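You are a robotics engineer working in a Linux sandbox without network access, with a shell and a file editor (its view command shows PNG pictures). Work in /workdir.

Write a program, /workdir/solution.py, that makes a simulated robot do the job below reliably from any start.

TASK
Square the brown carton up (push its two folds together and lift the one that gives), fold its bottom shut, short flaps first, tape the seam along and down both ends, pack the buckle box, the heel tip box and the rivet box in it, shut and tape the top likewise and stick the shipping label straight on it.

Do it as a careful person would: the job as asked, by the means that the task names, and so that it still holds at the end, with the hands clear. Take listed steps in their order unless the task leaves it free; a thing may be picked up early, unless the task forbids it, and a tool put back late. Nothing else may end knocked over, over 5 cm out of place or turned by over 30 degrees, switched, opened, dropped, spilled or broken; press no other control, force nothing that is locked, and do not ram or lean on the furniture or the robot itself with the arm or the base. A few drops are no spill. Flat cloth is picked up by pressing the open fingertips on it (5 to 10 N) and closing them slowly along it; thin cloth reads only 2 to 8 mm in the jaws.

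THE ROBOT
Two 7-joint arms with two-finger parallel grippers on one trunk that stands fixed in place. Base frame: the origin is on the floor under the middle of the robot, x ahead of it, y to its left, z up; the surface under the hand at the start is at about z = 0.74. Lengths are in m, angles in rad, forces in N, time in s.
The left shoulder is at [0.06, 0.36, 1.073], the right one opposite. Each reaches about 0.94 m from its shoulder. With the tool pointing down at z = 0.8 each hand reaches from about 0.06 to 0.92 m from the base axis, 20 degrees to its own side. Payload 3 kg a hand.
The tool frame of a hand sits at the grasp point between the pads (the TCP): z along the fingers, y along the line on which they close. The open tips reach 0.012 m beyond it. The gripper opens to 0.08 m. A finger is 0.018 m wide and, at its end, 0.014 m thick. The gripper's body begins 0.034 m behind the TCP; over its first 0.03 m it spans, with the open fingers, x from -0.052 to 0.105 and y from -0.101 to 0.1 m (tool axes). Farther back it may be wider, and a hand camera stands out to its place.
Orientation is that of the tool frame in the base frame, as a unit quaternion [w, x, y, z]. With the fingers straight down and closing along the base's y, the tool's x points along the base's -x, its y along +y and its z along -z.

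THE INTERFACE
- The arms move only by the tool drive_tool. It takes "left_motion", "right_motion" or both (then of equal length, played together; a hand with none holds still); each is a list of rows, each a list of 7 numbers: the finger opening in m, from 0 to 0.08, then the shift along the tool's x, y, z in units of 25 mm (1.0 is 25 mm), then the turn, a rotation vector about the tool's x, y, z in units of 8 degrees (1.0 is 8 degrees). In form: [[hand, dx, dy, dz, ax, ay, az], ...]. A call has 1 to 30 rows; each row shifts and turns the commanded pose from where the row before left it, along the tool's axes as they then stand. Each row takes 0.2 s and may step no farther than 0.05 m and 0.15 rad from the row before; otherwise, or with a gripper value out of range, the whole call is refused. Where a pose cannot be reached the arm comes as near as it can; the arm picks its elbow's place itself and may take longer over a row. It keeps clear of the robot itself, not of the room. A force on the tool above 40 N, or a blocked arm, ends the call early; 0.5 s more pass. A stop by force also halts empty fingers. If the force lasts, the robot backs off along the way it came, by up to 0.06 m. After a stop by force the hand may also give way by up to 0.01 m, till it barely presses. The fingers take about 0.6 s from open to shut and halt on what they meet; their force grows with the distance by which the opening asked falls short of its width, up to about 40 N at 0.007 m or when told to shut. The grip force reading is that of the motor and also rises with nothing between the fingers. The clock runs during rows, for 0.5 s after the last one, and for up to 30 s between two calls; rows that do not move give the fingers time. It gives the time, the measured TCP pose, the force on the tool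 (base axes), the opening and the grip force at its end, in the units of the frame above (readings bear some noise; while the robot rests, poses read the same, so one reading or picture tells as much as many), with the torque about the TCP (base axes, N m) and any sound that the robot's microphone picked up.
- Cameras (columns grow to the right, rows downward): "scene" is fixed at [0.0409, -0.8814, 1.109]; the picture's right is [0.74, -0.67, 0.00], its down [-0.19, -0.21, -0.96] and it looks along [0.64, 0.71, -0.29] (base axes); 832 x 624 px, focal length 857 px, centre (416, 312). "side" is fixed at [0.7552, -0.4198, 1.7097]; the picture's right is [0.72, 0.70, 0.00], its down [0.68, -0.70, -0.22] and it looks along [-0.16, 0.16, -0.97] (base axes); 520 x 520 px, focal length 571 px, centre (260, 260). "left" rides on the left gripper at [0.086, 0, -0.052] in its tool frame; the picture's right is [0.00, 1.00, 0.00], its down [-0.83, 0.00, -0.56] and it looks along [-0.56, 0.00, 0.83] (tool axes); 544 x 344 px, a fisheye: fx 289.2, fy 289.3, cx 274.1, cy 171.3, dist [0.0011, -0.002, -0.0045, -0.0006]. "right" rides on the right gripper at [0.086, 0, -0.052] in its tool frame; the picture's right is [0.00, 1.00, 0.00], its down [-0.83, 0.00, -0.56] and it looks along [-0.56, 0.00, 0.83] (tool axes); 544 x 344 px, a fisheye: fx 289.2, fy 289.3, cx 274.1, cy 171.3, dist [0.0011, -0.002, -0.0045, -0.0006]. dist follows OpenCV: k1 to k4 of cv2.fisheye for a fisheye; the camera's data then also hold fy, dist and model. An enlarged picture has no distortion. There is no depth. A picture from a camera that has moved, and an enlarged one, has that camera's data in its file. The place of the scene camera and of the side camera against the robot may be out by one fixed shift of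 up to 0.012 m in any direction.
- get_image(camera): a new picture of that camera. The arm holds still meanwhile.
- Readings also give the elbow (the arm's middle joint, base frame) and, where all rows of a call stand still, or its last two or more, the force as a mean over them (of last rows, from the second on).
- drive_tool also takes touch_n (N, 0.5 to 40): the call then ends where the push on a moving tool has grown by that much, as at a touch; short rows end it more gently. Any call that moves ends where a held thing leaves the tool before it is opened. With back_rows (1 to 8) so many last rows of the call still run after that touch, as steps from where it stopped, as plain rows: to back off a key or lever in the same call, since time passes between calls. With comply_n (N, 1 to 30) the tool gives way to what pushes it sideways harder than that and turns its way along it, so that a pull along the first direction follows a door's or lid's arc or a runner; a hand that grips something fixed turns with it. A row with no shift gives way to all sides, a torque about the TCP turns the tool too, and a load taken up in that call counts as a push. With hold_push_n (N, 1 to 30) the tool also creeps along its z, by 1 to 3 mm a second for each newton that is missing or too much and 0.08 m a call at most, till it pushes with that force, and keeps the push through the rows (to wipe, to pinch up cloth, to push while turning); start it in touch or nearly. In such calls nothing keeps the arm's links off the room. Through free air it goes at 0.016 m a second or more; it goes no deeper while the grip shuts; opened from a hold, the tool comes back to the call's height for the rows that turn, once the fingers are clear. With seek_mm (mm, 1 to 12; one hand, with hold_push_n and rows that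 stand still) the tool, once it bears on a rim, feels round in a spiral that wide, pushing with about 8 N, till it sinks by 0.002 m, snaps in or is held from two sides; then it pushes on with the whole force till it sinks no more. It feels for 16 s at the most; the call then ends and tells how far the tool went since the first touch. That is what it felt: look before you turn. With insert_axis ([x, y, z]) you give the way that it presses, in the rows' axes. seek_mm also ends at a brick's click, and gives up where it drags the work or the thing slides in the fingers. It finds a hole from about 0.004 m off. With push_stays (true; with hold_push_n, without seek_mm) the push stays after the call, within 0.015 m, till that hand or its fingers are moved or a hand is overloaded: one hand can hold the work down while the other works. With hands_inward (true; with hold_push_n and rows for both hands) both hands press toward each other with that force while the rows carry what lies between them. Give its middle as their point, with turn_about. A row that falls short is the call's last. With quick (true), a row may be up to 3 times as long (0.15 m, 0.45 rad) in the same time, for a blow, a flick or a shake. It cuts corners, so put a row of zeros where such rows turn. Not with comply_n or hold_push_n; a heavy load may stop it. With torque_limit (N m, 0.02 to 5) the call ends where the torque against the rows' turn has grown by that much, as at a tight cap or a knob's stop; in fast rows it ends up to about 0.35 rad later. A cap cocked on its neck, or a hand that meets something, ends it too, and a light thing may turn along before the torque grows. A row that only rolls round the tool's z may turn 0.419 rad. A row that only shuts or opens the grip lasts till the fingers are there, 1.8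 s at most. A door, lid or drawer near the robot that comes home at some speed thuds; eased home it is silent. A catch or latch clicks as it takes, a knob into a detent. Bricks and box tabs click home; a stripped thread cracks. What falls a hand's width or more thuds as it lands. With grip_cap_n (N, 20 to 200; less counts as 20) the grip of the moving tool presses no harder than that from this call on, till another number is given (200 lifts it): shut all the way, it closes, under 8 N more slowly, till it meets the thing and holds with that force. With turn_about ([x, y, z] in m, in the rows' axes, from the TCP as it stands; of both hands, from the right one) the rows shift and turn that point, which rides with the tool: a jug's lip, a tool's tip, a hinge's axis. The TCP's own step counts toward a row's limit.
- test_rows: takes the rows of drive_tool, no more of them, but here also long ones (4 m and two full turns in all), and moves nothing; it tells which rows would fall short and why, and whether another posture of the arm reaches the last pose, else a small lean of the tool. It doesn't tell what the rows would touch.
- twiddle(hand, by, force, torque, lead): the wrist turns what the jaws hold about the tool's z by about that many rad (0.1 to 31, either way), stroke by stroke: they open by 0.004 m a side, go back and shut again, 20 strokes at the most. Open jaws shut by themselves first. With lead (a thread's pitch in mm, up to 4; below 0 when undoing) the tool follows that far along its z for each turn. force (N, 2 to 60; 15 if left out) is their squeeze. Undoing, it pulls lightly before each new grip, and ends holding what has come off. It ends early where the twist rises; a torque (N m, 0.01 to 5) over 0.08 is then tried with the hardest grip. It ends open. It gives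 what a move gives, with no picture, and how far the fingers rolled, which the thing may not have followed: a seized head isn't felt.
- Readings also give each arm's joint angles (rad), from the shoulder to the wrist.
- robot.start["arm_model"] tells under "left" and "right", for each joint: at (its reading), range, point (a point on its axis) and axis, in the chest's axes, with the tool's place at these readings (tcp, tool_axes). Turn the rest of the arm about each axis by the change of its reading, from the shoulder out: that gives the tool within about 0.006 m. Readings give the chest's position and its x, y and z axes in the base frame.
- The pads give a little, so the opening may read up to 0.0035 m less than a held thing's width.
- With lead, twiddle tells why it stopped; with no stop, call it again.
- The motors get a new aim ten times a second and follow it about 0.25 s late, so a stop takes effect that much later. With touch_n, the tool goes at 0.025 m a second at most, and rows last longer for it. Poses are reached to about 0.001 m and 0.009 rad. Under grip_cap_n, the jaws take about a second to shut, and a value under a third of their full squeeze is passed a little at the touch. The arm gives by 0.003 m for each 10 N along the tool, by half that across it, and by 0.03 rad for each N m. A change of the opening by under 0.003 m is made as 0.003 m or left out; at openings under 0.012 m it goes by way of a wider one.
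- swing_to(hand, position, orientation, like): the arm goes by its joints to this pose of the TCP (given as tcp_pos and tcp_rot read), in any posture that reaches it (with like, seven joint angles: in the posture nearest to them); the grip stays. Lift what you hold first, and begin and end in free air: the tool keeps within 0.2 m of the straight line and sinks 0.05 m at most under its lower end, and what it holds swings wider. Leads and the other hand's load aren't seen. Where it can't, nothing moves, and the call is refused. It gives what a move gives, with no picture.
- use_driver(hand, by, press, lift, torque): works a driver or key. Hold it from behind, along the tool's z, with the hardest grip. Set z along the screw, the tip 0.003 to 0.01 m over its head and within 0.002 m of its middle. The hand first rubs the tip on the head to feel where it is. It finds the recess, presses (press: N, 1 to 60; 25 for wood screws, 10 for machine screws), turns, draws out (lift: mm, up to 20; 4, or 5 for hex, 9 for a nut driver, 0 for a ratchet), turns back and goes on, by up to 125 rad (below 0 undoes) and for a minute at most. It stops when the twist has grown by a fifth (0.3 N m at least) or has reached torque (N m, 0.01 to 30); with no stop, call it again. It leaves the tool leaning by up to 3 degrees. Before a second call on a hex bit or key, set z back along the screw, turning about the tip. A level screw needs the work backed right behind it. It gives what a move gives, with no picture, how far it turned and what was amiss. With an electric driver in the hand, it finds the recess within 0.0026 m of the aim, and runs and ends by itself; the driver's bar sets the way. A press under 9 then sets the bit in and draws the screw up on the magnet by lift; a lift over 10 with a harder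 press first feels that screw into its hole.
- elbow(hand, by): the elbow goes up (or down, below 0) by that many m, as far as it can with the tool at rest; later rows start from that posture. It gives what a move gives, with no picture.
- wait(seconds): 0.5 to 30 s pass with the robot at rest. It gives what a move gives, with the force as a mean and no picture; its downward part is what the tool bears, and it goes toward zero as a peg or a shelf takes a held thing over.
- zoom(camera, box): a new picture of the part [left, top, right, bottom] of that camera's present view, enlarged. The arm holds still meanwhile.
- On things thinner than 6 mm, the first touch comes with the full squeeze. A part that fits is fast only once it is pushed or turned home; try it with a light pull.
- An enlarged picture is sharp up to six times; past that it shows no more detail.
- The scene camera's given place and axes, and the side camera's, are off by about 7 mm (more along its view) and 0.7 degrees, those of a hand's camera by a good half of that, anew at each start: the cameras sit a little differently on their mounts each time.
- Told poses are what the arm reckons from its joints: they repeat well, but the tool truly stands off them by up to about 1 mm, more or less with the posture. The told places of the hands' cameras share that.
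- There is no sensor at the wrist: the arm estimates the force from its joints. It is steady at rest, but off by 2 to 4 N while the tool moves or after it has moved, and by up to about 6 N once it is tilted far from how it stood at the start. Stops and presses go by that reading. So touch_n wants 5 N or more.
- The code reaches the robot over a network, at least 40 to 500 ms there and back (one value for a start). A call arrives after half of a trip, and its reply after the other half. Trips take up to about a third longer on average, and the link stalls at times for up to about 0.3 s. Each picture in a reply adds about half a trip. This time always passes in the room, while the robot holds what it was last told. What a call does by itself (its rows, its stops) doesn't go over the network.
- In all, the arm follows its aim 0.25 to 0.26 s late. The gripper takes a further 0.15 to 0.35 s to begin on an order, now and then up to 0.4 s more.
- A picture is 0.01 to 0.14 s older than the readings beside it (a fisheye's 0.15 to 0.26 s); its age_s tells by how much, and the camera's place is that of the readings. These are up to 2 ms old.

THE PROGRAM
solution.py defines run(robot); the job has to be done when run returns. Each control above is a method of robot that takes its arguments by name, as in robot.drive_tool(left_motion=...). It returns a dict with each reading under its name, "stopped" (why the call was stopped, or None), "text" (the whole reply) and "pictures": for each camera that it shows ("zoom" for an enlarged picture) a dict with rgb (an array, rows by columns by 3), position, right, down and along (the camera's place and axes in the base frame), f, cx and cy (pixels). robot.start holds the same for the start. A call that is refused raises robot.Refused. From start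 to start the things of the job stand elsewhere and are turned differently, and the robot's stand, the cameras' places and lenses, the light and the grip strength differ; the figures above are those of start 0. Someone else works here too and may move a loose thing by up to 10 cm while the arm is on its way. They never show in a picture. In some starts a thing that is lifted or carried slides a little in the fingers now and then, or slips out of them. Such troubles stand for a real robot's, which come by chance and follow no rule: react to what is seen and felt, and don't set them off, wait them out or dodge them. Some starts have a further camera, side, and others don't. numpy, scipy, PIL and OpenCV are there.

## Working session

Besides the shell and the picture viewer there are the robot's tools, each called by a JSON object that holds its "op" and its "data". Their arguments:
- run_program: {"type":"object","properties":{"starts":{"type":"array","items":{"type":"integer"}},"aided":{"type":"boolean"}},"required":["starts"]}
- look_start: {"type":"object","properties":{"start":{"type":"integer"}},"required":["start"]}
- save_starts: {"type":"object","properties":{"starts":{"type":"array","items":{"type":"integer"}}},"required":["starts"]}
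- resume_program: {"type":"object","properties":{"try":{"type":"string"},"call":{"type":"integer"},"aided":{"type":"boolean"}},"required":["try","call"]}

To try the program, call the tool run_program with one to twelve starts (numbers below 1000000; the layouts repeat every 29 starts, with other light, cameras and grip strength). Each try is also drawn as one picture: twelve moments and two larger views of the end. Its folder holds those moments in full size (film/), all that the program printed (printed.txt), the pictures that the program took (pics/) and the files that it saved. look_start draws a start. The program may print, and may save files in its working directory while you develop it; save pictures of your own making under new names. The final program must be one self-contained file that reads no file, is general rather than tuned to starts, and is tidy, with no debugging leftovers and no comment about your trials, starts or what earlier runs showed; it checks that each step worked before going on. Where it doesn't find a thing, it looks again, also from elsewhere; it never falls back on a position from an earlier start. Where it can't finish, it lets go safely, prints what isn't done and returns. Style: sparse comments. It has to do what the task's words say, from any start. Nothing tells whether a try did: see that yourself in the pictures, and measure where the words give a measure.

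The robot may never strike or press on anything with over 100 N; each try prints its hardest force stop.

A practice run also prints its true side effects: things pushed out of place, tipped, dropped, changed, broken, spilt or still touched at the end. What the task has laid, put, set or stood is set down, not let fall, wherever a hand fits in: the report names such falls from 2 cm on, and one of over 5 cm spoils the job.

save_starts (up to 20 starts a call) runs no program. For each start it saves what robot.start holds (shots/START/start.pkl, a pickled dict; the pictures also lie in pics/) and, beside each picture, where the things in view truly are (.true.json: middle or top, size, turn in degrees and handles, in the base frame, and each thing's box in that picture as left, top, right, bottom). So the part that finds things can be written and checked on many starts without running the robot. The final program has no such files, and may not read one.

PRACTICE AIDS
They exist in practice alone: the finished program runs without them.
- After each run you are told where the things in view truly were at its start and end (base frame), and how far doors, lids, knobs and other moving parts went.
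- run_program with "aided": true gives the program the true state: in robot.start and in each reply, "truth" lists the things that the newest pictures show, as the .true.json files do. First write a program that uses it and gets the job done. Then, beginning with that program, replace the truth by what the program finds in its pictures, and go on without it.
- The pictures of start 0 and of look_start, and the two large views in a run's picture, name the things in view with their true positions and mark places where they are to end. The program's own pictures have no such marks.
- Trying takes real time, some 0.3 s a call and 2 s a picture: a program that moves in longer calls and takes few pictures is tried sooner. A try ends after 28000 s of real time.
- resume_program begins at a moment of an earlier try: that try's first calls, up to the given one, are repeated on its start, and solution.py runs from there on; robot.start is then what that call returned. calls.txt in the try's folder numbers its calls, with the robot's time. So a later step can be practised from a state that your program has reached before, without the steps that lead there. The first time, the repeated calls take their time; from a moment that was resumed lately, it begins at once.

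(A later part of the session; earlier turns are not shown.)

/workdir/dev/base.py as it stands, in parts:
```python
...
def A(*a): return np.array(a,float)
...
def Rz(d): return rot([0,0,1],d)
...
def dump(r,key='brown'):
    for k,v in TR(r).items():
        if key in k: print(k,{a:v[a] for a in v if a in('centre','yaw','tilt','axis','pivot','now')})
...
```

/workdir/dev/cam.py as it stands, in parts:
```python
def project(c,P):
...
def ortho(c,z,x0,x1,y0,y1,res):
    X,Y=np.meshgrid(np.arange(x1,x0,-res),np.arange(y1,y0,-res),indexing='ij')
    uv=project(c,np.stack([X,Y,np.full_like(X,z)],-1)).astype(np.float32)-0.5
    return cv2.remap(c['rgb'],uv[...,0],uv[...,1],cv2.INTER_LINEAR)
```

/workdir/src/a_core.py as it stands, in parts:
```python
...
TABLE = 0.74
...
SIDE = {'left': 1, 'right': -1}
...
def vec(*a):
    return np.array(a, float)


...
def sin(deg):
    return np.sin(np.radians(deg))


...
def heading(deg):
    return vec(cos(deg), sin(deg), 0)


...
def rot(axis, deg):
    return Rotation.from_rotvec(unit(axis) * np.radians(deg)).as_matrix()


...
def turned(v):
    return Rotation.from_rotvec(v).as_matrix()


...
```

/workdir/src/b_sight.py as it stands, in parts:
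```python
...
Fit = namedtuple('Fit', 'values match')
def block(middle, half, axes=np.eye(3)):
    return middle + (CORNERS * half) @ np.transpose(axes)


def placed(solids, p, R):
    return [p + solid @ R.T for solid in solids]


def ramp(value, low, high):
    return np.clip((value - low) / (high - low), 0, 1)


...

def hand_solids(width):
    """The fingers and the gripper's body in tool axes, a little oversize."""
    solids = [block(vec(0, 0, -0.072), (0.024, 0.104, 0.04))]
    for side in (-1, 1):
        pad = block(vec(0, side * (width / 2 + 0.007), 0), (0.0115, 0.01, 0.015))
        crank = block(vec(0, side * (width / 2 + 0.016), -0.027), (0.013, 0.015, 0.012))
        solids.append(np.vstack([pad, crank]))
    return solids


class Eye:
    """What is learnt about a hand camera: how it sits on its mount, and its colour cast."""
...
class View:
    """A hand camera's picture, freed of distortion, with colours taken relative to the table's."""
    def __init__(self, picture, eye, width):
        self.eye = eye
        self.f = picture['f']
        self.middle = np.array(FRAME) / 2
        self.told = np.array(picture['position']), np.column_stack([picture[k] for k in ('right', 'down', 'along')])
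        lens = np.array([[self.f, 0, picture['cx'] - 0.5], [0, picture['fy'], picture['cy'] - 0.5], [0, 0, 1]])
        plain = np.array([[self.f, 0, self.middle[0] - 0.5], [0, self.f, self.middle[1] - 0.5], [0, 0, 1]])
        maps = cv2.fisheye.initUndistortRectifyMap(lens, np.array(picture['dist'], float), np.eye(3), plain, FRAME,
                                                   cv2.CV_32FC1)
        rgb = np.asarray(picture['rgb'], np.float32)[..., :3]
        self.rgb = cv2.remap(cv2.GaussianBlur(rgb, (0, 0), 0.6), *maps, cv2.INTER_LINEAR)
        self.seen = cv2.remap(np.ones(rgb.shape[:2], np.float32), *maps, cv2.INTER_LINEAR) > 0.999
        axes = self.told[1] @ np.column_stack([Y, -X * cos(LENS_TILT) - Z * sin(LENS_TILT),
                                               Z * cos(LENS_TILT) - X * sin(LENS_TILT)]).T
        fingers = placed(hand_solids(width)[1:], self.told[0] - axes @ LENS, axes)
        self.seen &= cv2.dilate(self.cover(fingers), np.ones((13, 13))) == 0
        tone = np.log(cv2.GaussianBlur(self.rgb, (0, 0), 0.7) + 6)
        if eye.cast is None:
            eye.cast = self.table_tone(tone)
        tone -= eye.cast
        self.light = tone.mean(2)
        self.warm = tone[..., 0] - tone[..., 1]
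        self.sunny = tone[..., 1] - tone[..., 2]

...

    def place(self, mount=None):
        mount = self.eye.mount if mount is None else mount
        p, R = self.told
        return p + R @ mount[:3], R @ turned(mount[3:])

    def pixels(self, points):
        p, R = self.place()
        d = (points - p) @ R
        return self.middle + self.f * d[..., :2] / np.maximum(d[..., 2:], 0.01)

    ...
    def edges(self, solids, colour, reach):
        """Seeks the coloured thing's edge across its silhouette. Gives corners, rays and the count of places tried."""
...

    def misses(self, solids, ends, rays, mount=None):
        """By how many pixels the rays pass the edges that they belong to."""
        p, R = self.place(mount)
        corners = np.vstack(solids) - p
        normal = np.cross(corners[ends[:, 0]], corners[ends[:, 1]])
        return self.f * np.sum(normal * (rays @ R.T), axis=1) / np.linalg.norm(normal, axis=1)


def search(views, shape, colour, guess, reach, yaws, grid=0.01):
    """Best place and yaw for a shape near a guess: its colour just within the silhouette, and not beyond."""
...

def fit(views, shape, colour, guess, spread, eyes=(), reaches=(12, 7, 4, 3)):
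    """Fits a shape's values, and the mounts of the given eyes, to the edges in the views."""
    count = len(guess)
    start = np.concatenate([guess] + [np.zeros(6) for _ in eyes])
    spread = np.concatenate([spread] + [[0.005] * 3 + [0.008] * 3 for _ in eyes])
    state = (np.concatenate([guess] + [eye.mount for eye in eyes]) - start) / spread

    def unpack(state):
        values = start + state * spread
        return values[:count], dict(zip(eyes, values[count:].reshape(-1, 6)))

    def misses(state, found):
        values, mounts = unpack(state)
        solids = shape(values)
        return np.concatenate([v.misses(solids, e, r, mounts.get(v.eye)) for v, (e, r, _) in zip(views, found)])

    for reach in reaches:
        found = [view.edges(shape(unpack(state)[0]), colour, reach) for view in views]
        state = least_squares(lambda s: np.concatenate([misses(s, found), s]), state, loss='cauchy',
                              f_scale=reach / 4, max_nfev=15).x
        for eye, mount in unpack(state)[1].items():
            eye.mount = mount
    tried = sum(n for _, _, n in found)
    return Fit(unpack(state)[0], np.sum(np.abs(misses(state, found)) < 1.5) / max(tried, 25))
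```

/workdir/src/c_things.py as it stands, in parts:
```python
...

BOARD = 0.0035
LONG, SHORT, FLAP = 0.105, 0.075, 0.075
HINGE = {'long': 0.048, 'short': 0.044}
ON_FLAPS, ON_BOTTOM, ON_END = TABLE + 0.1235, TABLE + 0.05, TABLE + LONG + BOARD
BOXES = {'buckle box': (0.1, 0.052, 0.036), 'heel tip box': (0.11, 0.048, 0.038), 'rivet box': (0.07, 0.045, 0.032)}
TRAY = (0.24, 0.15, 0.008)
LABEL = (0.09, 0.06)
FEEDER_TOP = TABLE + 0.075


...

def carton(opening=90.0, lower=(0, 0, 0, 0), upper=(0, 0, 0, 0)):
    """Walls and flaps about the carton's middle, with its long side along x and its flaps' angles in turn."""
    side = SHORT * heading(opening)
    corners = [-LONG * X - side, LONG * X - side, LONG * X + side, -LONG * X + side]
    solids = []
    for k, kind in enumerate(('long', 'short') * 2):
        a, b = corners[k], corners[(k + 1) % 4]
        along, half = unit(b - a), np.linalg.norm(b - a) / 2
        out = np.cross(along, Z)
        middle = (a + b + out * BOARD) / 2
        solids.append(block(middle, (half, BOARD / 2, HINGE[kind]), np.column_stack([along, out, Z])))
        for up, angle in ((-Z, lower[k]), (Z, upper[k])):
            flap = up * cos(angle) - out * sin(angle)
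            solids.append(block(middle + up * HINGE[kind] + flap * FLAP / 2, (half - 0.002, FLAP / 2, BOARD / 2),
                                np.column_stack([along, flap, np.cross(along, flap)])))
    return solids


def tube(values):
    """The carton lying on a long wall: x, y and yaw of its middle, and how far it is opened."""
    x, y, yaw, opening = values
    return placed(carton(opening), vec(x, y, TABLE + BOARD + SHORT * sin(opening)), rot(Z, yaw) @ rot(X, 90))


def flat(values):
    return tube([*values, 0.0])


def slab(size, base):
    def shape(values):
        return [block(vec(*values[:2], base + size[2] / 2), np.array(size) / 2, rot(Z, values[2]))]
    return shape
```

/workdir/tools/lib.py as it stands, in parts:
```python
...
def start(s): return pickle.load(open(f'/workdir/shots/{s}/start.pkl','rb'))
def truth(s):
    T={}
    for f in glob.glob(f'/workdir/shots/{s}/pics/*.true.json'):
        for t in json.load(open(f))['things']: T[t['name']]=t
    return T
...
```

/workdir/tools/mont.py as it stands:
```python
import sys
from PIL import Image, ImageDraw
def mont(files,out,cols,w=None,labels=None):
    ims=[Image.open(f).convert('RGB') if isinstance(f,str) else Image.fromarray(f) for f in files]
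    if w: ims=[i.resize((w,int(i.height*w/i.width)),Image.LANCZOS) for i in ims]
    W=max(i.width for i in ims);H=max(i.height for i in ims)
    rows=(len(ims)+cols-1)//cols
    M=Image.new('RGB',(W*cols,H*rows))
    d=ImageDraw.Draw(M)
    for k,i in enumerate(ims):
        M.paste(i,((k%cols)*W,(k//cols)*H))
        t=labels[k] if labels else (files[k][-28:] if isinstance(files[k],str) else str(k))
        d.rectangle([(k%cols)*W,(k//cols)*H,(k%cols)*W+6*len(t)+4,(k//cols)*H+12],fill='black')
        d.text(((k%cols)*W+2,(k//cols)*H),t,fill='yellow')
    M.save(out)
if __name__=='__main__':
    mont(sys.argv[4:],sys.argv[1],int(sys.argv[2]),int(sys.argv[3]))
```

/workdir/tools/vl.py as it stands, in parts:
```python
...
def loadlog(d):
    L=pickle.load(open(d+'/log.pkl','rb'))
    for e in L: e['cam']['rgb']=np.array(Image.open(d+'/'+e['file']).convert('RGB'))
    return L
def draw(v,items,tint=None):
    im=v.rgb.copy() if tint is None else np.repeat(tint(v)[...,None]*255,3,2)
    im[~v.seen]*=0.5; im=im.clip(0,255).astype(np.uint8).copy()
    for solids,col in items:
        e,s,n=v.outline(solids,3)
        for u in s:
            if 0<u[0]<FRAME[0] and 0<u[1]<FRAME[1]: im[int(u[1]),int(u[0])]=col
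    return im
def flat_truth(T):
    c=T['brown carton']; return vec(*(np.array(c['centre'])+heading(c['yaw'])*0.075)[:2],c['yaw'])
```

View /workdir/v/m.png

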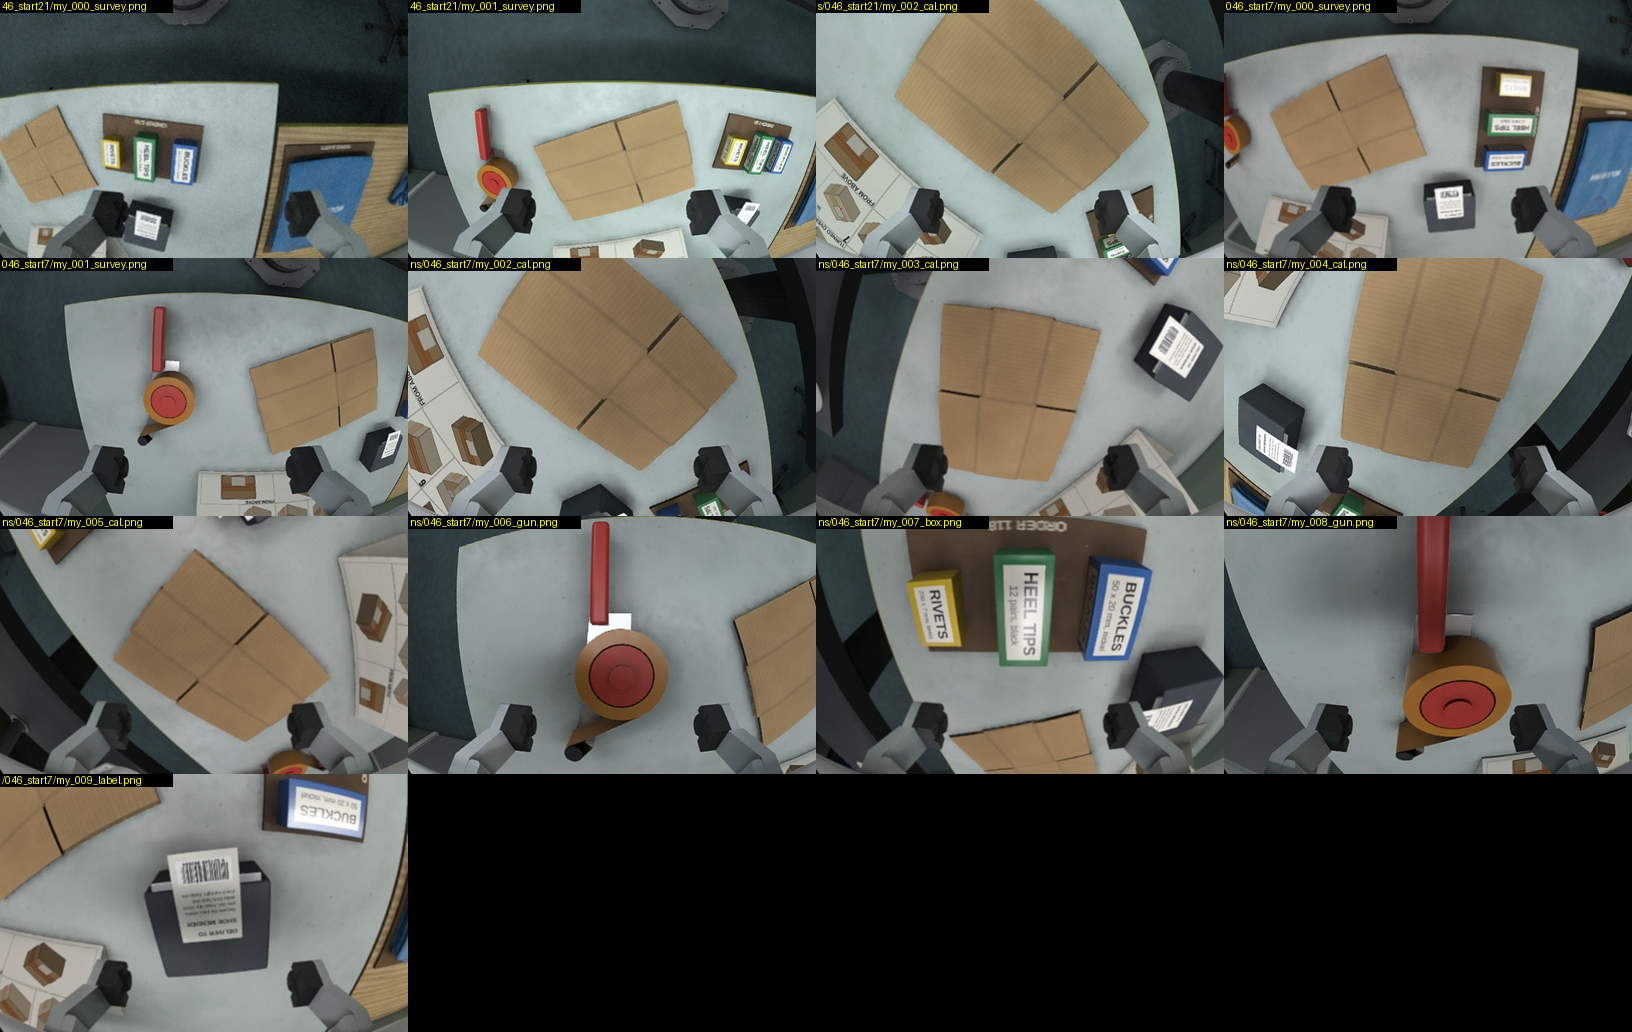

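```bash
cd /workdir && cat > tools/tab.py <<'EOF'
exec(open('/workdir/tools/lib.py').read())
out={}
for s in range(29):
    S=start(s); T=truth(s); hubs=[]; edges=[]
    for k,c in S['pictures'].items():
        res=0.002; x0,x1,y0,y1=0.25,0.9,-0.9,-0.4
        im=ortho(c,0.793,x0,x1,y0,y1,res).astype(float); l=np.log(im+6)
        m=((l[...,0]-l[...,1]>0.6)&(l[...,1]-l[...,2]<0.25)).astype(np.uint8)
        d=cv2.distanceTransform(m,cv2.DIST_L2,5); i,j=np.unravel_index(d.argmax(),d.shape)
        o=((l[...,0]-l[...,1]>0.25)&(l[...,1]-l[...,2]>0.5)); 
        yy,xx=np.mgrid[:m.shape[0],:m.shape[1]]
        best=None
        for _ in range(3):
            i,j=np.unravel_index(d.argmax(),d.shape); r=np.hypot(yy-i,xx-j)*res
            q=o[(r>0.041)&(r<0.05)].mean()
            if d.max()*res>0.006 and q>0.3: best=(q,x1-i*res,y1-j*res)
            d[r<0.06]=0
            if best: break
        if best: hubs.append(best)
    c=S['pictures']['side']; xs=np.arange(0.22,0.56,0.002); E=[]
    for c in (S['pictures']['side'],S['pictures']['left'],S['pictures']['right']):
      for y in np.arange(-0.7,0.3,0.02):
        uv=project(c,np.column_stack([xs,xs*0+y,xs*0+0.74])); H,W=c['rgb'].shape[:2]
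        ok=(uv[:,0]>0)&(uv[:,0]<W-1)&(uv[:,1]>0)&(uv[:,1]<H-1); u=np.clip(uv,0,[W-1,H-1]).astype(int)
        g=c['rgb'][u[:,1],u[:,0]].mean(1); d=(g[6:]-g[:-6])*(ok[6:]&ok[:-6])
        if d.max()>40: E.append(xs[3+d.argmax()])
    E=np.array(E); e=np.median(E[np.abs(E-max(E,key=lambda a:(np.abs(E-a)<0.008).sum()))<0.01])
    hub=max(hubs)[1:] if hubs else None
    out[s]=dict(edge=e,hub=hub,T=T)
    f=lambda k:'%5.2f %5.2f %4.0f'%(*T[k]['centre'][:2],T[k]['yaw']) if k in T else '   ?           '
    c=T.get('brown carton'); fl='%5.2f %5.2f %4.0f'%(*(A(*c['centre'])+Rz(c['yaw'])[:,0]*0.075)[:2],c['yaw']) if c else '?'
    print(f'{s:2d} e{e:.2f} flat {fl} board {f("order board")} label {f("shipping label")} hub',np.round(hub,2) if hub else None)
pickle.dump(out,open('/workdir/v/tab.pkl','wb'))
EOF
python3 tools/tab.py
```

```text
 0 e0.34 flat  0.54 -0.36  -98 board  0.52  0.04   11 label  0.72 -0.03  -91 hub [ 0.62 -0.69]
 1 e0.34 flat  0.52 -0.30 -100 board  0.50  0.06   53 label  0.68  0.03  -88 hub [ 0.57 -0.57]
 2 e0.40 flat  0.57 -0.41 -131 board  0.53  0.01  116 label  0.73 -0.06  -76 hub [ 0.62 -0.69]
 3 e0.39 flat  0.58 -0.30 -106 board  0.55  0.05 -125 label  0.73 -0.00 -101 hub [ 0.62 -0.62]
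 4 e0.30 flat  0.51 -0.27  -84 board  0.45  0.14  -63 label  0.63  0.05  -84 hub [ 0.56 -0.5 ]
 5 e0.39 flat  0.55 -0.23  -97 board  0.58  0.21   98 label  0.73  0.12 -101 hub [ 0.63 -0.48]
 6 e0.39 flat  0.62 -0.31  -72 board  0.55  0.14   33 label  0.74  0.03  -97 hub [ 0.66 -0.69]
 7 e0.35 flat  0.56 -0.12  -70 board  0.53  0.28  180 label  0.70  0.14  -83 hub [ 0.58 -0.47]
 8 e0.29 flat  0.52 -0.40  -98 board  0.47  0.02  -73 label  0.65 -0.06  -92 hub [ 0.54 -0.67]
 9 e0.49 flat  0.69 -0.21  -86 board  0.64  0.19  131 label  0.83  0.17 -102 hub [ 0.74 -0.47]
10 e0.35 flat  0.55 -0.33  -90 board  0.51  0.06  100 label  0.68 -0.01  -90 hub [ 0.61 -0.63]
11 e0.44 flat  0.64 -0.30 -112 board  0.62  0.13  157 label  0.82 -0.00  -73 hub [ 0.67 -0.62]
12 e0.39 flat  0.56 -0.32  -87 board  0.56  0.10  -67 label  0.75  0.01  -91 hub [ 0.64 -0.63]
13 e0.34 flat  0.55 -0.36  -83 board  0.47  0.02 -106 label  0.68 -0.03  -96 hub [ 0.58 -0.59]
14 e0.45 flat  0.64 -0.22  -70 board  0.57  0.20    4 label  0.81  0.08 -104 hub [ 0.71 -0.61]
15 e0.34 flat  0.57 -0.24  -16 board    ?            label  0.71  0.11 -102 hub [ 0.55 -0.54]
16 e0.34 flat  0.61 -0.19  -79 board  0.52  0.19 -129 label  0.70  0.16  -91 hub [ 0.59 -0.45]
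17 e0.44 flat  0.63 -0.19  -70 board  0.61  0.17 -102 label  0.77  0.08  -87 hub [ 0.7  -0.52]
18 e0.34 flat  0.55 -0.30  -58 board  0.51  0.12   71 label  0.69  0.06  -94 hub [ 0.61 -0.62]
19 e0.45 flat  0.70 -0.25  -80 board  0.63  0.14   73 label  0.80  0.04  -85 hub [ 0.69 -0.55]
20 e0.40 flat  0.57 -0.31  -82 board  0.54  0.07  140 label  0.73 -0.11 -104 hub [ 0.66 -0.7 ]
21 e0.44 flat  0.65 -0.41  -71 board  0.60 -0.03  -98 label  0.78 -0.05 -105 hub [ 0.68 -0.74]
22 e0.45 flat  0.65 -0.32 -101 board  0.62  0.06  102 label  0.81  0.05  -80 hub [ 0.7  -0.61]
23 e0.33 flat  0.55 -0.33  -86 board  0.50 -0.02 -158 label  0.69 -0.01  -89 hub [ 0.6  -0.65]
24 e0.44 flat  0.69 -0.36  -56 board  0.62  0.10   79 label  0.78 -0.02 -112 hub [ 0.68 -0.66]
25 e0.40 flat  0.60 -0.24  -57 board  0.54  0.11    7 label  0.73  0.08  -77 hub [ 0.65 -0.55]
26 e0.44 flat ? board  0.59  0.03   42 label  0.78 -0.06  -90 hub [ 0.71 -0.67]
27 e0.43 flat  0.68 -0.34  -83 board  0.61  0.03  109 label  0.79  0.03 -115 hub [ 0.7  -0.61]
28 e0.39 flat  0.60 -0.27  -91 board  0.55  0.16  129 label  0.73 -0.02  -83 hub [ 0.64 -0.56]
```

```bash
cd /workdir && python3 - <<'EOF'
exec(open('/workdir/tools/vl.py').read())
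names=set()
for s in range(32): names|=set(truth(s))
print(sorted(names))
L=loadlog('runs/046_start7')
for e in L:
    for k,t in e['truth'].items():
        if k not in names: names.add(k); print(e['tag'],t)
eyes={h:Eye() for h in SIDE}
V=[View(e['cam'],eyes[e['hand']],e['w'][e['hand']]) for e in L]
T={}
for e in L: T.update(e['truth'])
print(flat_truth(T), T['red tape gun'])
def flat(values): return tube([*values,2.0])
g=search(V[:2],flat,tan,vec(0.6,-0.25,0),0.2,range(-180,0,10),0.02)
t0=time.time()
r=fit(V[:6],flat,tan,g,(0.05,0.05,20),list(eyes.values()),(20,12,7,4,3)); print(r,time.time()-t0)
for h in eyes: print(eyes[h].mount)
for v in V[:6]: print(fit([v],flat,tan,r.values,(0.05,0.05,20)))
for idx in ((0,1,2,3),(0,1,4,5),(2,3,4,5)):
    for e in eyes.values(): e.mount=np.zeros(6)
    r=fit([V[i] for i in idx],flat,tan,g,(0.05,0.05,20),list(eyes.values()),(20,12,7,4,3)); print(idx,r,[e.mount for e in eyes.values()])
def flat2(v): return placed([s*vec(1,1,1) for s in carton(v[3])],vec(v[0],v[1],TABLE+BOARD+SHORT*sin(v[3])),rot(Z,v[2])@rot(X,90))
r=fit(V[:6],flat2,tan,vec(*g,2),(0.05,0.05,20,3),list(eyes.values()),(20,12,7,4,3)); print(r,[e.mount for e in eyes.values()])
ims=[cv2.resize(draw(V[i],[(flat2(r.values),(255,0,0))])[60:460,100:700],None,fx=1.4,fy=1.4) for i in(2,3,4,5)]
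mont(ims,'v/m.png',2)
EOF
```

```text
['brown carton', 'brown carton back bottom flap', 'brown carton back top flap', 'brown carton back wall', 'brown carton front bottom flap', 'brown carton front top flap', 'brown carton inside', 'brown carton left bottom flap', 'brown carton left top flap', 'brown carton left wall', 'brown carton right bottom flap', 'brown carton right top flap', 'brown carton right wall', 'buckle box', 'folded blue t-shirt', 'heel tip box', 'label feeder', 'order board', 'red tape gun', 'rivet box', 'shipping label']
[  0.5617  -0.1175 -70.    ] {'name': 'red tape gun', 'centre': [0.527, -0.503, 0.769], 'size': [0.307, 0.125, 0.058], 'yaw': -4.0, 'tilt': 0, 'foot_top_z': [0.74, 0.798], 'handles': [[0.432, -0.514, 0.769]]}
Fit(values=array([  0.5599,  -0.12  , -70.6021]), match=np.float64(0.9182194616977226)) 0.4467742443084717
[-0.0012  0.0026  0.006  -0.0006 -0.0127  0.0048]
[0.0003 0.0017 0.0053 0.0083 0.0023 0.005 ]
Fit(values=array([  0.5601,  -0.1199, -70.6523]), match=np.float64(1.0))
Fit(values=array([  0.5596,  -0.1211, -71.0163]), match=np.float64(0.993006993006993))
Fit(values=array([  0.5598,  -0.1196, -70.5102]), match=np.float64(0.8971428571428571))
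Fit(values=array([  0.5599,  -0.1197, -70.6109]), match=np.float64(1.0))
Fit(values=array([  0.5609,  -0.123 , -70.5544]), match=np.float64(0.9194630872483222))
Fit(values=array([  0.5597,  -0.1196, -70.6662]), match=np.float64(0.8587570621468926))
(0, 1, 2, 3) Fit(values=array([  0.5598,  -0.1199, -70.7387]), match=np.float64(0.9669291338582677)) [array([-0.0014,  0.0016,  0.0059, -0.0034, -0.0125,  0.0077]), array([0.001 , 0.0064, 0.0051, 0.0204, 0.0015, 0.0081])]
(0, 1, 4, 5) Fit(values=array([  0.5599,  -0.1205, -70.4372]), match=np.float64(0.9209677419354839)) [array([-0.0007,  0.0065,  0.0059,  0.0081, -0.014 ,  0.0034]), array([-0.0001,  0.0045,  0.0064,  0.0102,  0.0032, -0.0003])]
(2, 3, 4, 5) Fit(values=array([  0.5606,  -0.1193, -70.1613]), match=np.float64(0.9111111111111111)) [array([-0.0054,  0.0006,  0.0056, -0.0055, -0.0008,  0.0001]), array([-0.    , -0.0002,  0.0053,  0.0023,  0.0016, -0.0015])]
Fit(values=array([  0.5599,  -0.1199, -70.6263,   2.1565]), match=np.float64(0.9168377823408624)) [array([-0.0011,  0.0021,  0.006 , -0.002 , -0.013 ,  0.0052]), array([0.0004, 0.002 , 0.005 , 0.0089, 0.0019, 0.0054])]
```

View /workdir/v/m.png

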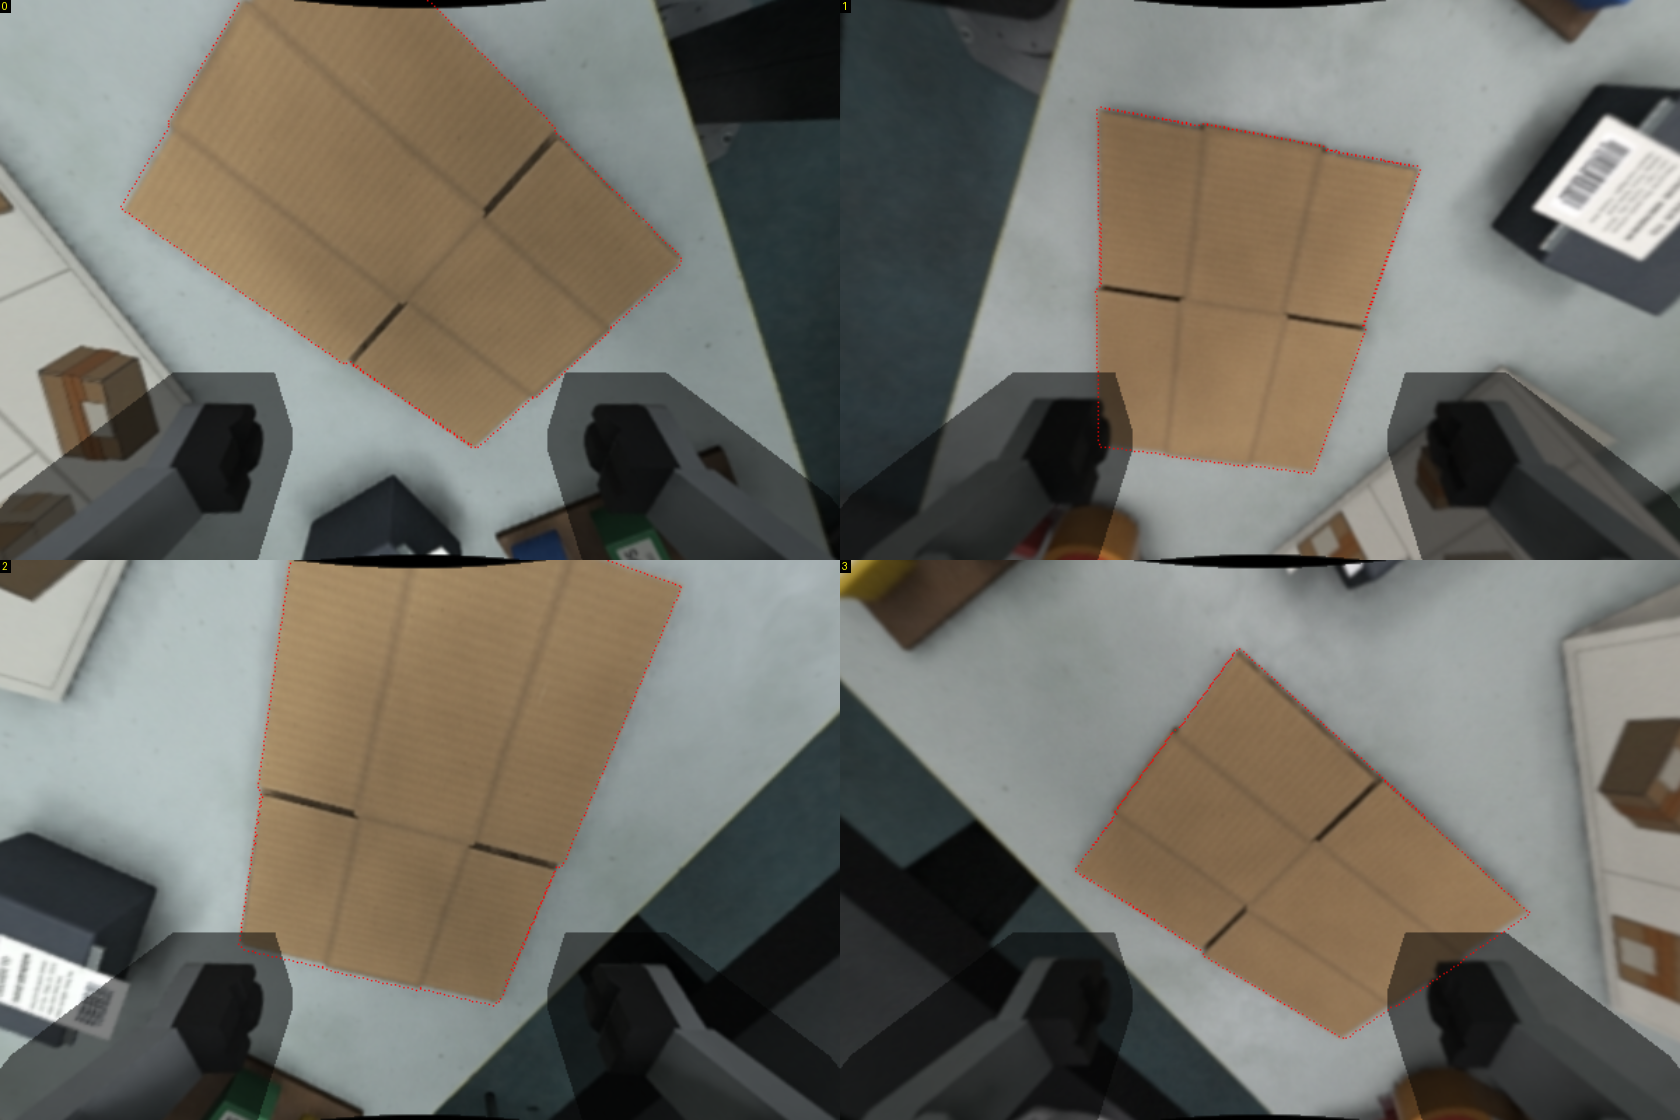

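```bash
cd /workdir && python3 - <<'EOF'
exec(open('/workdir/tools/vl.py').read())
from collections import defaultdict
D=defaultdict(list); S={}
for s in range(32):
    T=truth(s)
    if 'brown carton' not in T: continue
    c=T['brown carton']; R=rot(Z,c['yaw']); O=np.array(c['centre'])
    for k,t in T.items():
        if 'carton' in k and 'centre' in t:
            D[k].append(np.r_[R.T@(np.array(t['centre'])-O), R.T@(np.array(t.get('pivot',t['centre']))-O),t.get('now',0)]); S[k]=t.get('size')
for k in sorted(D): print(k[6:],len(D[k]),np.mean(D[k],0),S[k])
print(T['label feeder'] if 'label feeder' in T else truth(21)['label feeder'],truth(0)['order board'])
L=loadlog('runs/046_start7')
im=L[4]['cam']['rgb']; im2=L[5]['cam']['rgb']
mont([cv2.resize(im[170:300,130:400],None,fx=3,fy=3,interpolation=cv2.INTER_CUBIC),cv2.resize(im2[30:160,190:460],None,fx=3,fy=3,interpolation=cv2.INTER_CUBIC)],'v/m.png',2)
EOF
```

```text
carton 31 [0. 0. 0. 0. 0. 0. 0.] [0.21, 0.096, 0.004]
carton back bottom flap 31 [ 0.1499 -0.0863  0.009   0.1499 -0.0482  0.009   0.    ] None
carton back top flap 24 [0.15   0.0862 0.009  0.15   0.0481 0.009  0.    ] None
carton back wall 31 [  0.1498   0.       0.009    0.2549  -0.       0.007  178.    ] None
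carton front bottom flap 30 [ 0.     -0.0863  0.      0.0001 -0.0481  0.      0.    ] None
carton front top flap 19 [0.0001 0.0865 0.     0.     0.0482 0.     0.    ] None
carton left bottom flap 28 [-0.0301 -0.0825  0.006  -0.0302 -0.0442  0.006   0.    ] None
carton left top flap 18 [-0.0301  0.0824  0.006  -0.0301  0.0443  0.006   0.    ] None
carton left wall 31 [-0.0301 -0.      0.006   0.0449 -0.0001  0.007   2.    ] None
carton right bottom flap 28 [ 0.18   -0.0824  0.002   0.18   -0.0442  0.002   0.    ] None
carton right top flap 5 [0.1805 0.0819 0.002  0.1801 0.0441 0.002  0.    ] None
carton right wall 16 [ 0.1802 -0.0001  0.002   0.1052 -0.0001  0.001   2.    ] None
{'name': 'label feeder', 'centre': [0.816, -0.06, 0.777], 'size': [0.12, 0.118, 0.075], 'yaw': -105.0, 'tilt': 0, 'foot_top_z': [0.74, 0.815], 'box': [175, 216, 262, 301]} {'name': 'order board', 'centre': [0.521, 0.038, 0.744], 'size': [0.24, 0.15, 0.008], 'yaw': 11.0, 'tilt': 0, 'foot_top_z': [0.74, 0.748], 'box': [186, -57, 344, 130]}
```

View /workdir/v/m.png

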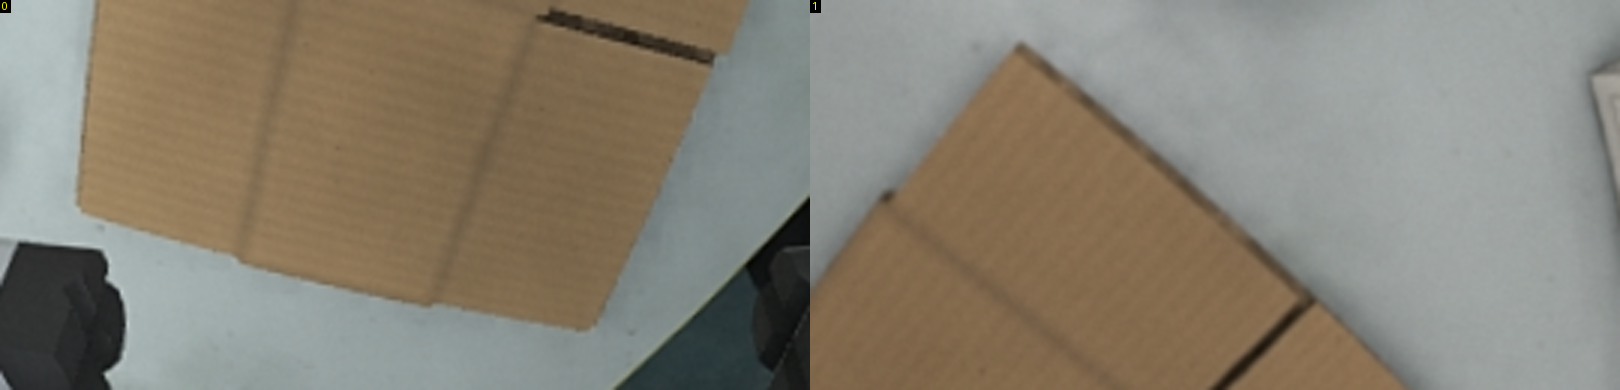

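```bash
cd /workdir && sed -i 's/^LONG, SHORT, FLAP = 0.105, 0.075, 0.075/LONG, SHORT, FLAP = 0.105, 0.075, 0.0765/; s/TABLE + 0.1235, TABLE + 0.05/TABLE + 0.1243, TABLE + 0.05/; s/return tube(\[\*values, 0.0\])/return tube([*values, 2.0])/; s/half - 0.002, FLAP/half - INSET, FLAP/; s/^BOARD = 0.0035/BOARD, INSET = 0.0035, 0.0025/' src/c_things.py && python3 - <<'EOF'
exec(open('/workdir/tools/vl.py').read())
L=loadlog('runs/046_start7')
eyes={h:Eye() for h in SIDE}
V=[View(e['cam'],eyes[e['hand']],e['w'][e['hand']]) for e in L]
g=vec(0.56,-0.12,-70)
for col in (tan,brown):
  for idx in ((0,1,2,3,4,5),(0,1,2,3),(0,1,4,5),(2,3,4,5)):
    for e in eyes.values(): e.mount=np.zeros(6)
    r=fit([V[i] for i in idx],flat,col,g,(0.05,0.05,20),list(eyes.values()),(20,12,7,4,3)); print(idx,r.values,round(r.match,2),[np.round(e.mount*1000,1) for e in eyes.values()])
def f2(v):
    global FLAP,INSET
    FLAP,INSET=v[3],v[4]; return flat(v[:3])
r=fit(V[:6],f2,brown,vec(*g,0.0765,0.0025),(0.05,0.05,20,0.003,0.003),list(eyes.values()),(20,12,7,4,3)); print(r,[np.round(e.mount*1000,1) for e in eyes.values()])
for v in V[:6]: print(fit([v],flat,brown,r.values[:3],(0.05,0.05,20)))
EOF
```

```text
(0, 1, 2, 3, 4, 5) [  0.5601  -0.1195 -70.3188] 0.96 [array([-2.2,  7. ,  2.3,  8.6, -8.8,  2.1]), array([ 1.4,  0.5,  2.4,  2.8, -0.4, -0.6])]
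(0, 1, 2, 3) [  0.5599  -0.1188 -70.2826] 1.0 [array([-4.6,  6. ,  1.7,  7.3, -3.6,  3.3]), array([ 2.7,  1.6,  2.9,  4.3, -0.7, -2.5])]
(0, 1, 4, 5) [  0.5597  -0.1193 -70.0223] 0.95 [array([-3.4, 12. ,  0.3, 20.1, -5.2,  0.9]), array([ 0.5,  3.5,  3.1,  6.7,  1.8, -5.6])]
(2, 3, 4, 5) [  0.5614  -0.1197 -68.9539] 0.96 [array([ -5. ,   4.8,   3.2,   2.6,  -0.6, -21.7]), array([ -1.5,   0.8,   2.6,   3.2,   7.2, -22. ])]
(0, 1, 2, 3, 4, 5) [  0.5601  -0.1195 -70.3053] 0.96 [array([-2.2,  7. ,  2.2,  8.8, -8.6,  1.9]), array([ 1.3,  0.5,  2.4,  2.8, -0.3, -0.7])]
(0, 1, 2, 3) [  0.5599  -0.1188 -70.2815] 1.0 [array([-4.6,  5.9,  1.7,  7.3, -3.6,  3.2]), array([ 2.7,  1.6,  2.8,  4.3, -0.7, -2.5])]
(0, 1, 4, 5) [  0.5597  -0.1194 -70.0297] 0.96 [array([-3.3, 11.9,  0.4, 19.9, -5.3,  0.9]), array([ 0.5,  3.6,  3.1,  7. ,  1.8, -5.5])]
(2, 3, 4, 5) [  0.5615  -0.1197 -68.9102] 0.96 [array([ -5.1,   4.8,   3.2,   2.5,  -0.3, -22.4]), array([ -1.7,   0.9,   2.6,   3.3,   7.6, -22.7])]
Fit(values=array([  0.5599,  -0.1194, -70.3575,   0.076 ,   0.0029]), match=np.float64(0.9647668393782384)) [array([-2. ,  6.1,  3.6,  7. , -9.8,  2.6]), array([1. , 0.5, 3.5, 3.3, 1. , 0.1])]
Fit(values=array([  0.5604,  -0.1191, -70.3309]), match=np.float64(1.0))
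Fit(values=array([  0.5599,  -0.1206, -70.5963]), match=np.float64(0.9929577464788732))
Fit(values=array([  0.5602,  -0.1196, -70.3261]), match=np.float64(1.0))
Fit(values=array([  0.5601,  -0.1192, -70.4612]), match=np.float64(1.0))
Fit(values=array([  0.5602,  -0.1212, -70.2176]), match=np.float64(1.0))
Fit(values=array([  0.5592,  -0.1187, -70.441 ]), match=np.float64(1.0))
```

```bash
cd /workdir && python3 - <<'EOF'
import re
s=open('src/b_sight.py').read()
s=s.replace("""        pad = block(vec(0, side * (width / 2 + 0.007), 0), (0.0115, 0.01, 0.015))
        crank = block(vec(0, side * (width / 2 + 0.016), -0.027), (0.013, 0.015, 0.012))""","""        pad = block(vec(0, side * (width / 2 + 0.007), 0), (0.01, 0.0085, 0.0125))
        crank = block(vec(0, side * (width / 2 + 0.014), -0.027), (0.011, 0.014, 0.012))""")
s=s.replace('''def hand_solids(width):
    """The fingers and the gripper's body in tool axes, a little oversize."""
    solids = [block(vec(0, 0, -0.072), (0.024, 0.104, 0.04))]
''','''def finger_solids(width):
    solids = []
''').replace("hand_solids(width)[1:]","finger_solids(width)")
s=s.replace("""    def place(self, mount=None):
        mount = self.eye.mount if mount is None else mount
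        p, R = self.told
        return p + R @ mount[:3], R @ turned(mount[3:])
""","""    def place(self):
        p, R = self.told
        return p + R @ self.eye.mount[:3] + self.slack, R @ turned(self.eye.mount[3:])
""").replace("        self.eye = eye\n","        self.eye = eye\n        self.slack = np.zeros(3)\n")
s=s.replace("def misses(self, solids, ends, rays, mount=None):","def misses(self, solids, ends, rays):").replace("self.place(mount)","self.place()")
s=s[:s.index("def fit(")]+'''def fit(views, shape, colour, guess, spread, reaches=(12, 7, 4, 3)):
    """Fits a shape's values to the edges in the views. The match is the share of its silhouette that is borne out."""
    guess, spread = np.array(guess, float), np.array(spread, float)
    state = np.zeros(len(guess))

    def misses(state):
        solids = shape(guess + state * spread)
        return np.concatenate([view.misses(solids, ends, rays) for view, (ends, rays, _) in zip(views, found)])

    for reach in reaches:
        solids = shape(guess + state * spread)
        found = [view.edges(solids, colour, reach) for view in views]
        state = least_squares(lambda s: np.concatenate([misses(s), s]), state, loss='cauchy', f_scale=reach / 4,
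                              max_nfev=15).x
    match = np.sum(np.abs(misses(state)) < 2) / max(sum(tried for _, _, tried in found), 20)
    shape(guess + state * spread)
    return Fit(guess + state * spread, match)


def calibrate(views, shape, colour, guess):
    """Finds the cameras' mounts from several views of one thing, allowing each view the arm's own small error."""
    eyes = list({id(view.eye): view.eye for view in views}.values())

    def seen_so(values):
        mounts, slacks = np.split(values[3:], [6 * len(eyes)])
        for eye, mount in zip(eyes, mounts.reshape(-1, 6)):
            eye.mount = mount
        for view, slack in zip(views, slacks.reshape(-1, 3)):
            view.slack = slack
        return shape(values[:3])

    spread = [0.05, 0.05, 10] + ([0.003] * 3 + [0.005] * 3) * len(eyes) + [0.0005] * 3 * len(views)
    found = fit(views, seen_so, colour, np.concatenate([guess, np.zeros(len(spread) - 3)]), spread, (20, 12, 7, 4, 3))
    return Fit(found.values[:3], found.match)


'''
open('src/b_sight.py','w').write(s)
s=open('src/c_things.py').read()
s=s.replace("def carton(opening","""def red(v):
    return ramp(v.warm, 0.3, 0.55) * ramp(v.sunny, 0.4, 0.25)


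def slate(v):
    return ramp(v.light, -0.45, -0.7) * ramp(np.abs(v.warm) + np.abs(v.sunny), 0.45, 0.3) * ramp(v.warm, 0.16, 0.1)


def paper(v):
    return ramp(v.light, -0.7, -0.35)


def paint(name, v):
    if name == 'buckle box':
        return ramp(v.sunny, -0.08, -0.25) * ramp(v.warm, 0.0, -0.1)
    if name == 'heel tip box':
        return ramp(v.warm, -0.1, -0.3) * ramp(v.sunny, 0.0, 0.12)
    return ramp(v.sunny - v.warm, 0.15, 0.4) * ramp(v.warm, -0.02, 0.06)


def box_colour(name):
    return lambda v: np.maximum(paint(name, v), ramp(v.light, 0.05, 0.2))


def carton(opening""")
s+='''def gun(values):
    """The tape gun's red handle and hub as it lies on the table."""
    hub = np.array([HUB + 0.0365 * heading(a) for a in range(0, 360, 20)])
    return placed([block(HANDLE, HANDLE_HALF), hub], vec(*values[:2], GUN_LEVEL), rot(Z, values[2]))


'''
s=s.replace("FEEDER_TOP = TABLE + 0.075\n","""FEEDER = (0.118, 0.12, 0.075)
GUN_LEVEL = TABLE + 0.029
HANDLE, HANDLE_HALF = vec(-0.0933, -0.0176, 0), (0.06, 0.0105, 0.015)
HUB, ROLLER, GRIP = vec(0.033, 0.009, 0.024), vec(0.1405, -0.0505, 0), vec(-0.047, -0.0176, 0)
""")
open('src/c_things.py','w').write(s)
EOF
python3 - <<'EOF'
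exec(open('/workdir/tools/vl.py').read())
L=loadlog('runs/046_start7')
eyes={h:Eye() for h in SIDE}
V=[View(e['cam'],eyes[e['hand']],e['w'][e['hand']]) for e in L]
T={}
for e in L: T.update(e['truth'])
g=vec(0.56,-0.12,-70)
for idx in ((0,1,2,3),(0,1,4,5),(2,3,4,5),(0,1,2,3,4,5)):
    t0=time.time(); r=calibrate([V[i] for i in idx],flat,brown,g); print(idx,r.values,round(r.match,2),[np.round(e.mount*1000,1) for e in eyes.values()],round(time.time()-t0,1))
print([np.round(v.slack*1000,1) for v in V[:6]])
ims=[]
def go(name,i,shape,col,g,reach,yaws,grid):
    g=search([V[i]],shape,col,g,reach,yaws,grid); r=fit([V[i]],shape,col,g,(0.05,0.05,20)); print(name,i,r.values,round(r.match,2),T[name]['centre'],T[name]['yaw']); return r.values
a=go('red tape gun',1,gun,red,vec(0.6,-0.6,0),0.2,range(-180,180,10),0.01)
for i in(6,8):
    a=go('red tape gun',i,gun,red,a,0.02,[a[2]],0.01); ims.append(draw(V[i],[(gun(a),(0,255,0))]))
it=[]
a=go('order board',0,slab(TRAY,TABLE),dark_brown,vec(0.55,0.1,0),0.22,range(0,180,10),0.01); it.append((slab(TRAY,TABLE)(a),(0,255,0)))
B={}
for n,sz in BOXES.items():
    B[n]=go(n,0,slab(sz,0.748),box_colour(n),a,0.12,range(0,180,15),0.006); it.append((slab(sz,0.748)(B[n]),(255,0,0)))
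f=go('label feeder',0,slab(FEEDER,TABLE),slate,vec(0.75,0.05,0),0.2,range(-45,45,10),0.01); it.append((slab(FEEDER,TABLE)(f),(0,255,0)))
ims.append(draw(V[0],it)); it=[]
for n,sz in BOXES.items():
    b=go(n,7,slab(sz,0.748),box_colour(n),B[n],0.02,[B[n][2]],0.005); it.append((slab(sz,0.748)(b),(255,0,0)))
ims.append(draw(V[7],it))
f=go('label feeder',9,slab(FEEDER,TABLE),slate,f,0.02,[f[2]],0.01)
lab=slab((*LABEL,0.0002),0.815); l=go('shipping label',9,lab,paper,f,0.06,[f[2]],0.005)
ims.append(draw(V[9],[(lab(l),(255,0,0)),(slab(FEEDER,TABLE)(f),(0,255,0))]))
ims.append(draw(V[0],[],box_colour('rivet box')))
mont([i[40:470,100:700] for i in ims],'v/m.png',3)
EOF
```

```text
(0, 1, 2, 3) [  0.5589  -0.1186 -70.0952] 1.0 [array([-5.2,  2.5,  0.5,  4.1, -1.4, -0.7]), array([ 4.1,  0.5,  2.7,  2.2, -1.9, -5.2])] 0.8
(0, 1, 4, 5) [  0.561   -0.1181 -70.1135] 1.0 [array([-2.7,  2.3,  1.8,  0.3, -5.5, -2.1]), array([-0. ,  2.9,  3. ,  4.7, -2.1, -3.4])] 0.7
(2, 3, 4, 5) [  0.5612  -0.1205 -70.2715] 1.0 [array([-2.2,  6.7,  3.1,  4.3, -8.6, -0.5]), array([ 1.5,  1.2,  2.4,  5.3, -3.4, -0.7])] 0.7
(0, 1, 2, 3, 4, 5) [  0.5605  -0.1184 -70.1699] 1.0 [array([-3. ,  4.5,  1.6,  4.8, -5.2, -0.7]), array([ 3. ,  2.3,  2.9,  4.7, -2.5, -2.7])] 1.2
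[array([-0.1, -0. ,  0.1]), array([-0. ,  1.6,  0. ]), array([-0. ,  0.1, -0.1]), array([ 0. , -0.6, -0.1]), array([1.5, 2. , 0.1]), array([ 0.1, -0. ,  0.1])]
red tape gun 1 [ 0.5275 -0.5013 -4.3147] 0.8 [0.527, -0.503, 0.769] -4.0
red tape gun 6 [ 0.5288 -0.5016 -4.2865] 0.95 [0.527, -0.503, 0.769] -4.0
red tape gun 8 [ 0.5315 -0.5009 -4.3666] 0.92 [0.527, -0.503, 0.769] -4.0
order board 0 [  0.5302   0.2819 179.4443] 0.75 [0.53, 0.284, 0.744] 180.0
buckle box 0 [ 0.6144  0.2711 89.7406] 0.65 [0.615, 0.273, 0.766] -90.0
heel tip box 0 [ 0.5296  0.2717 86.7122] 0.73 [0.527, 0.274, 0.767] -90.0
rivet box 0 [ 0.4439  0.2731 87.7462] 0.97 [0.443, 0.274, 0.764] -90.0
label feeder 0 [0.7395 0.1458 6.4251] 0.82 [0.743, 0.149, 0.777] -83.0
buckle box 7 [ 0.6142  0.2714 89.2555] 0.7 [0.615, 0.273, 0.766] -90.0
heel tip box 7 [ 0.5257  0.2722 89.4688] 1.0 [0.527, 0.274, 0.767] -90.0
rivet box 7 [ 0.4415  0.2729 89.3131] 0.98 [0.443, 0.274, 0.764] -90.0
label feeder 9 [0.7415 0.1459 6.2927] 0.42 [0.743, 0.149, 0.777] -83.0
shipping label 9 [0.7073 0.1429 6.3983] 0.65 [0.705, 0.144, 0.815] -83.0
```

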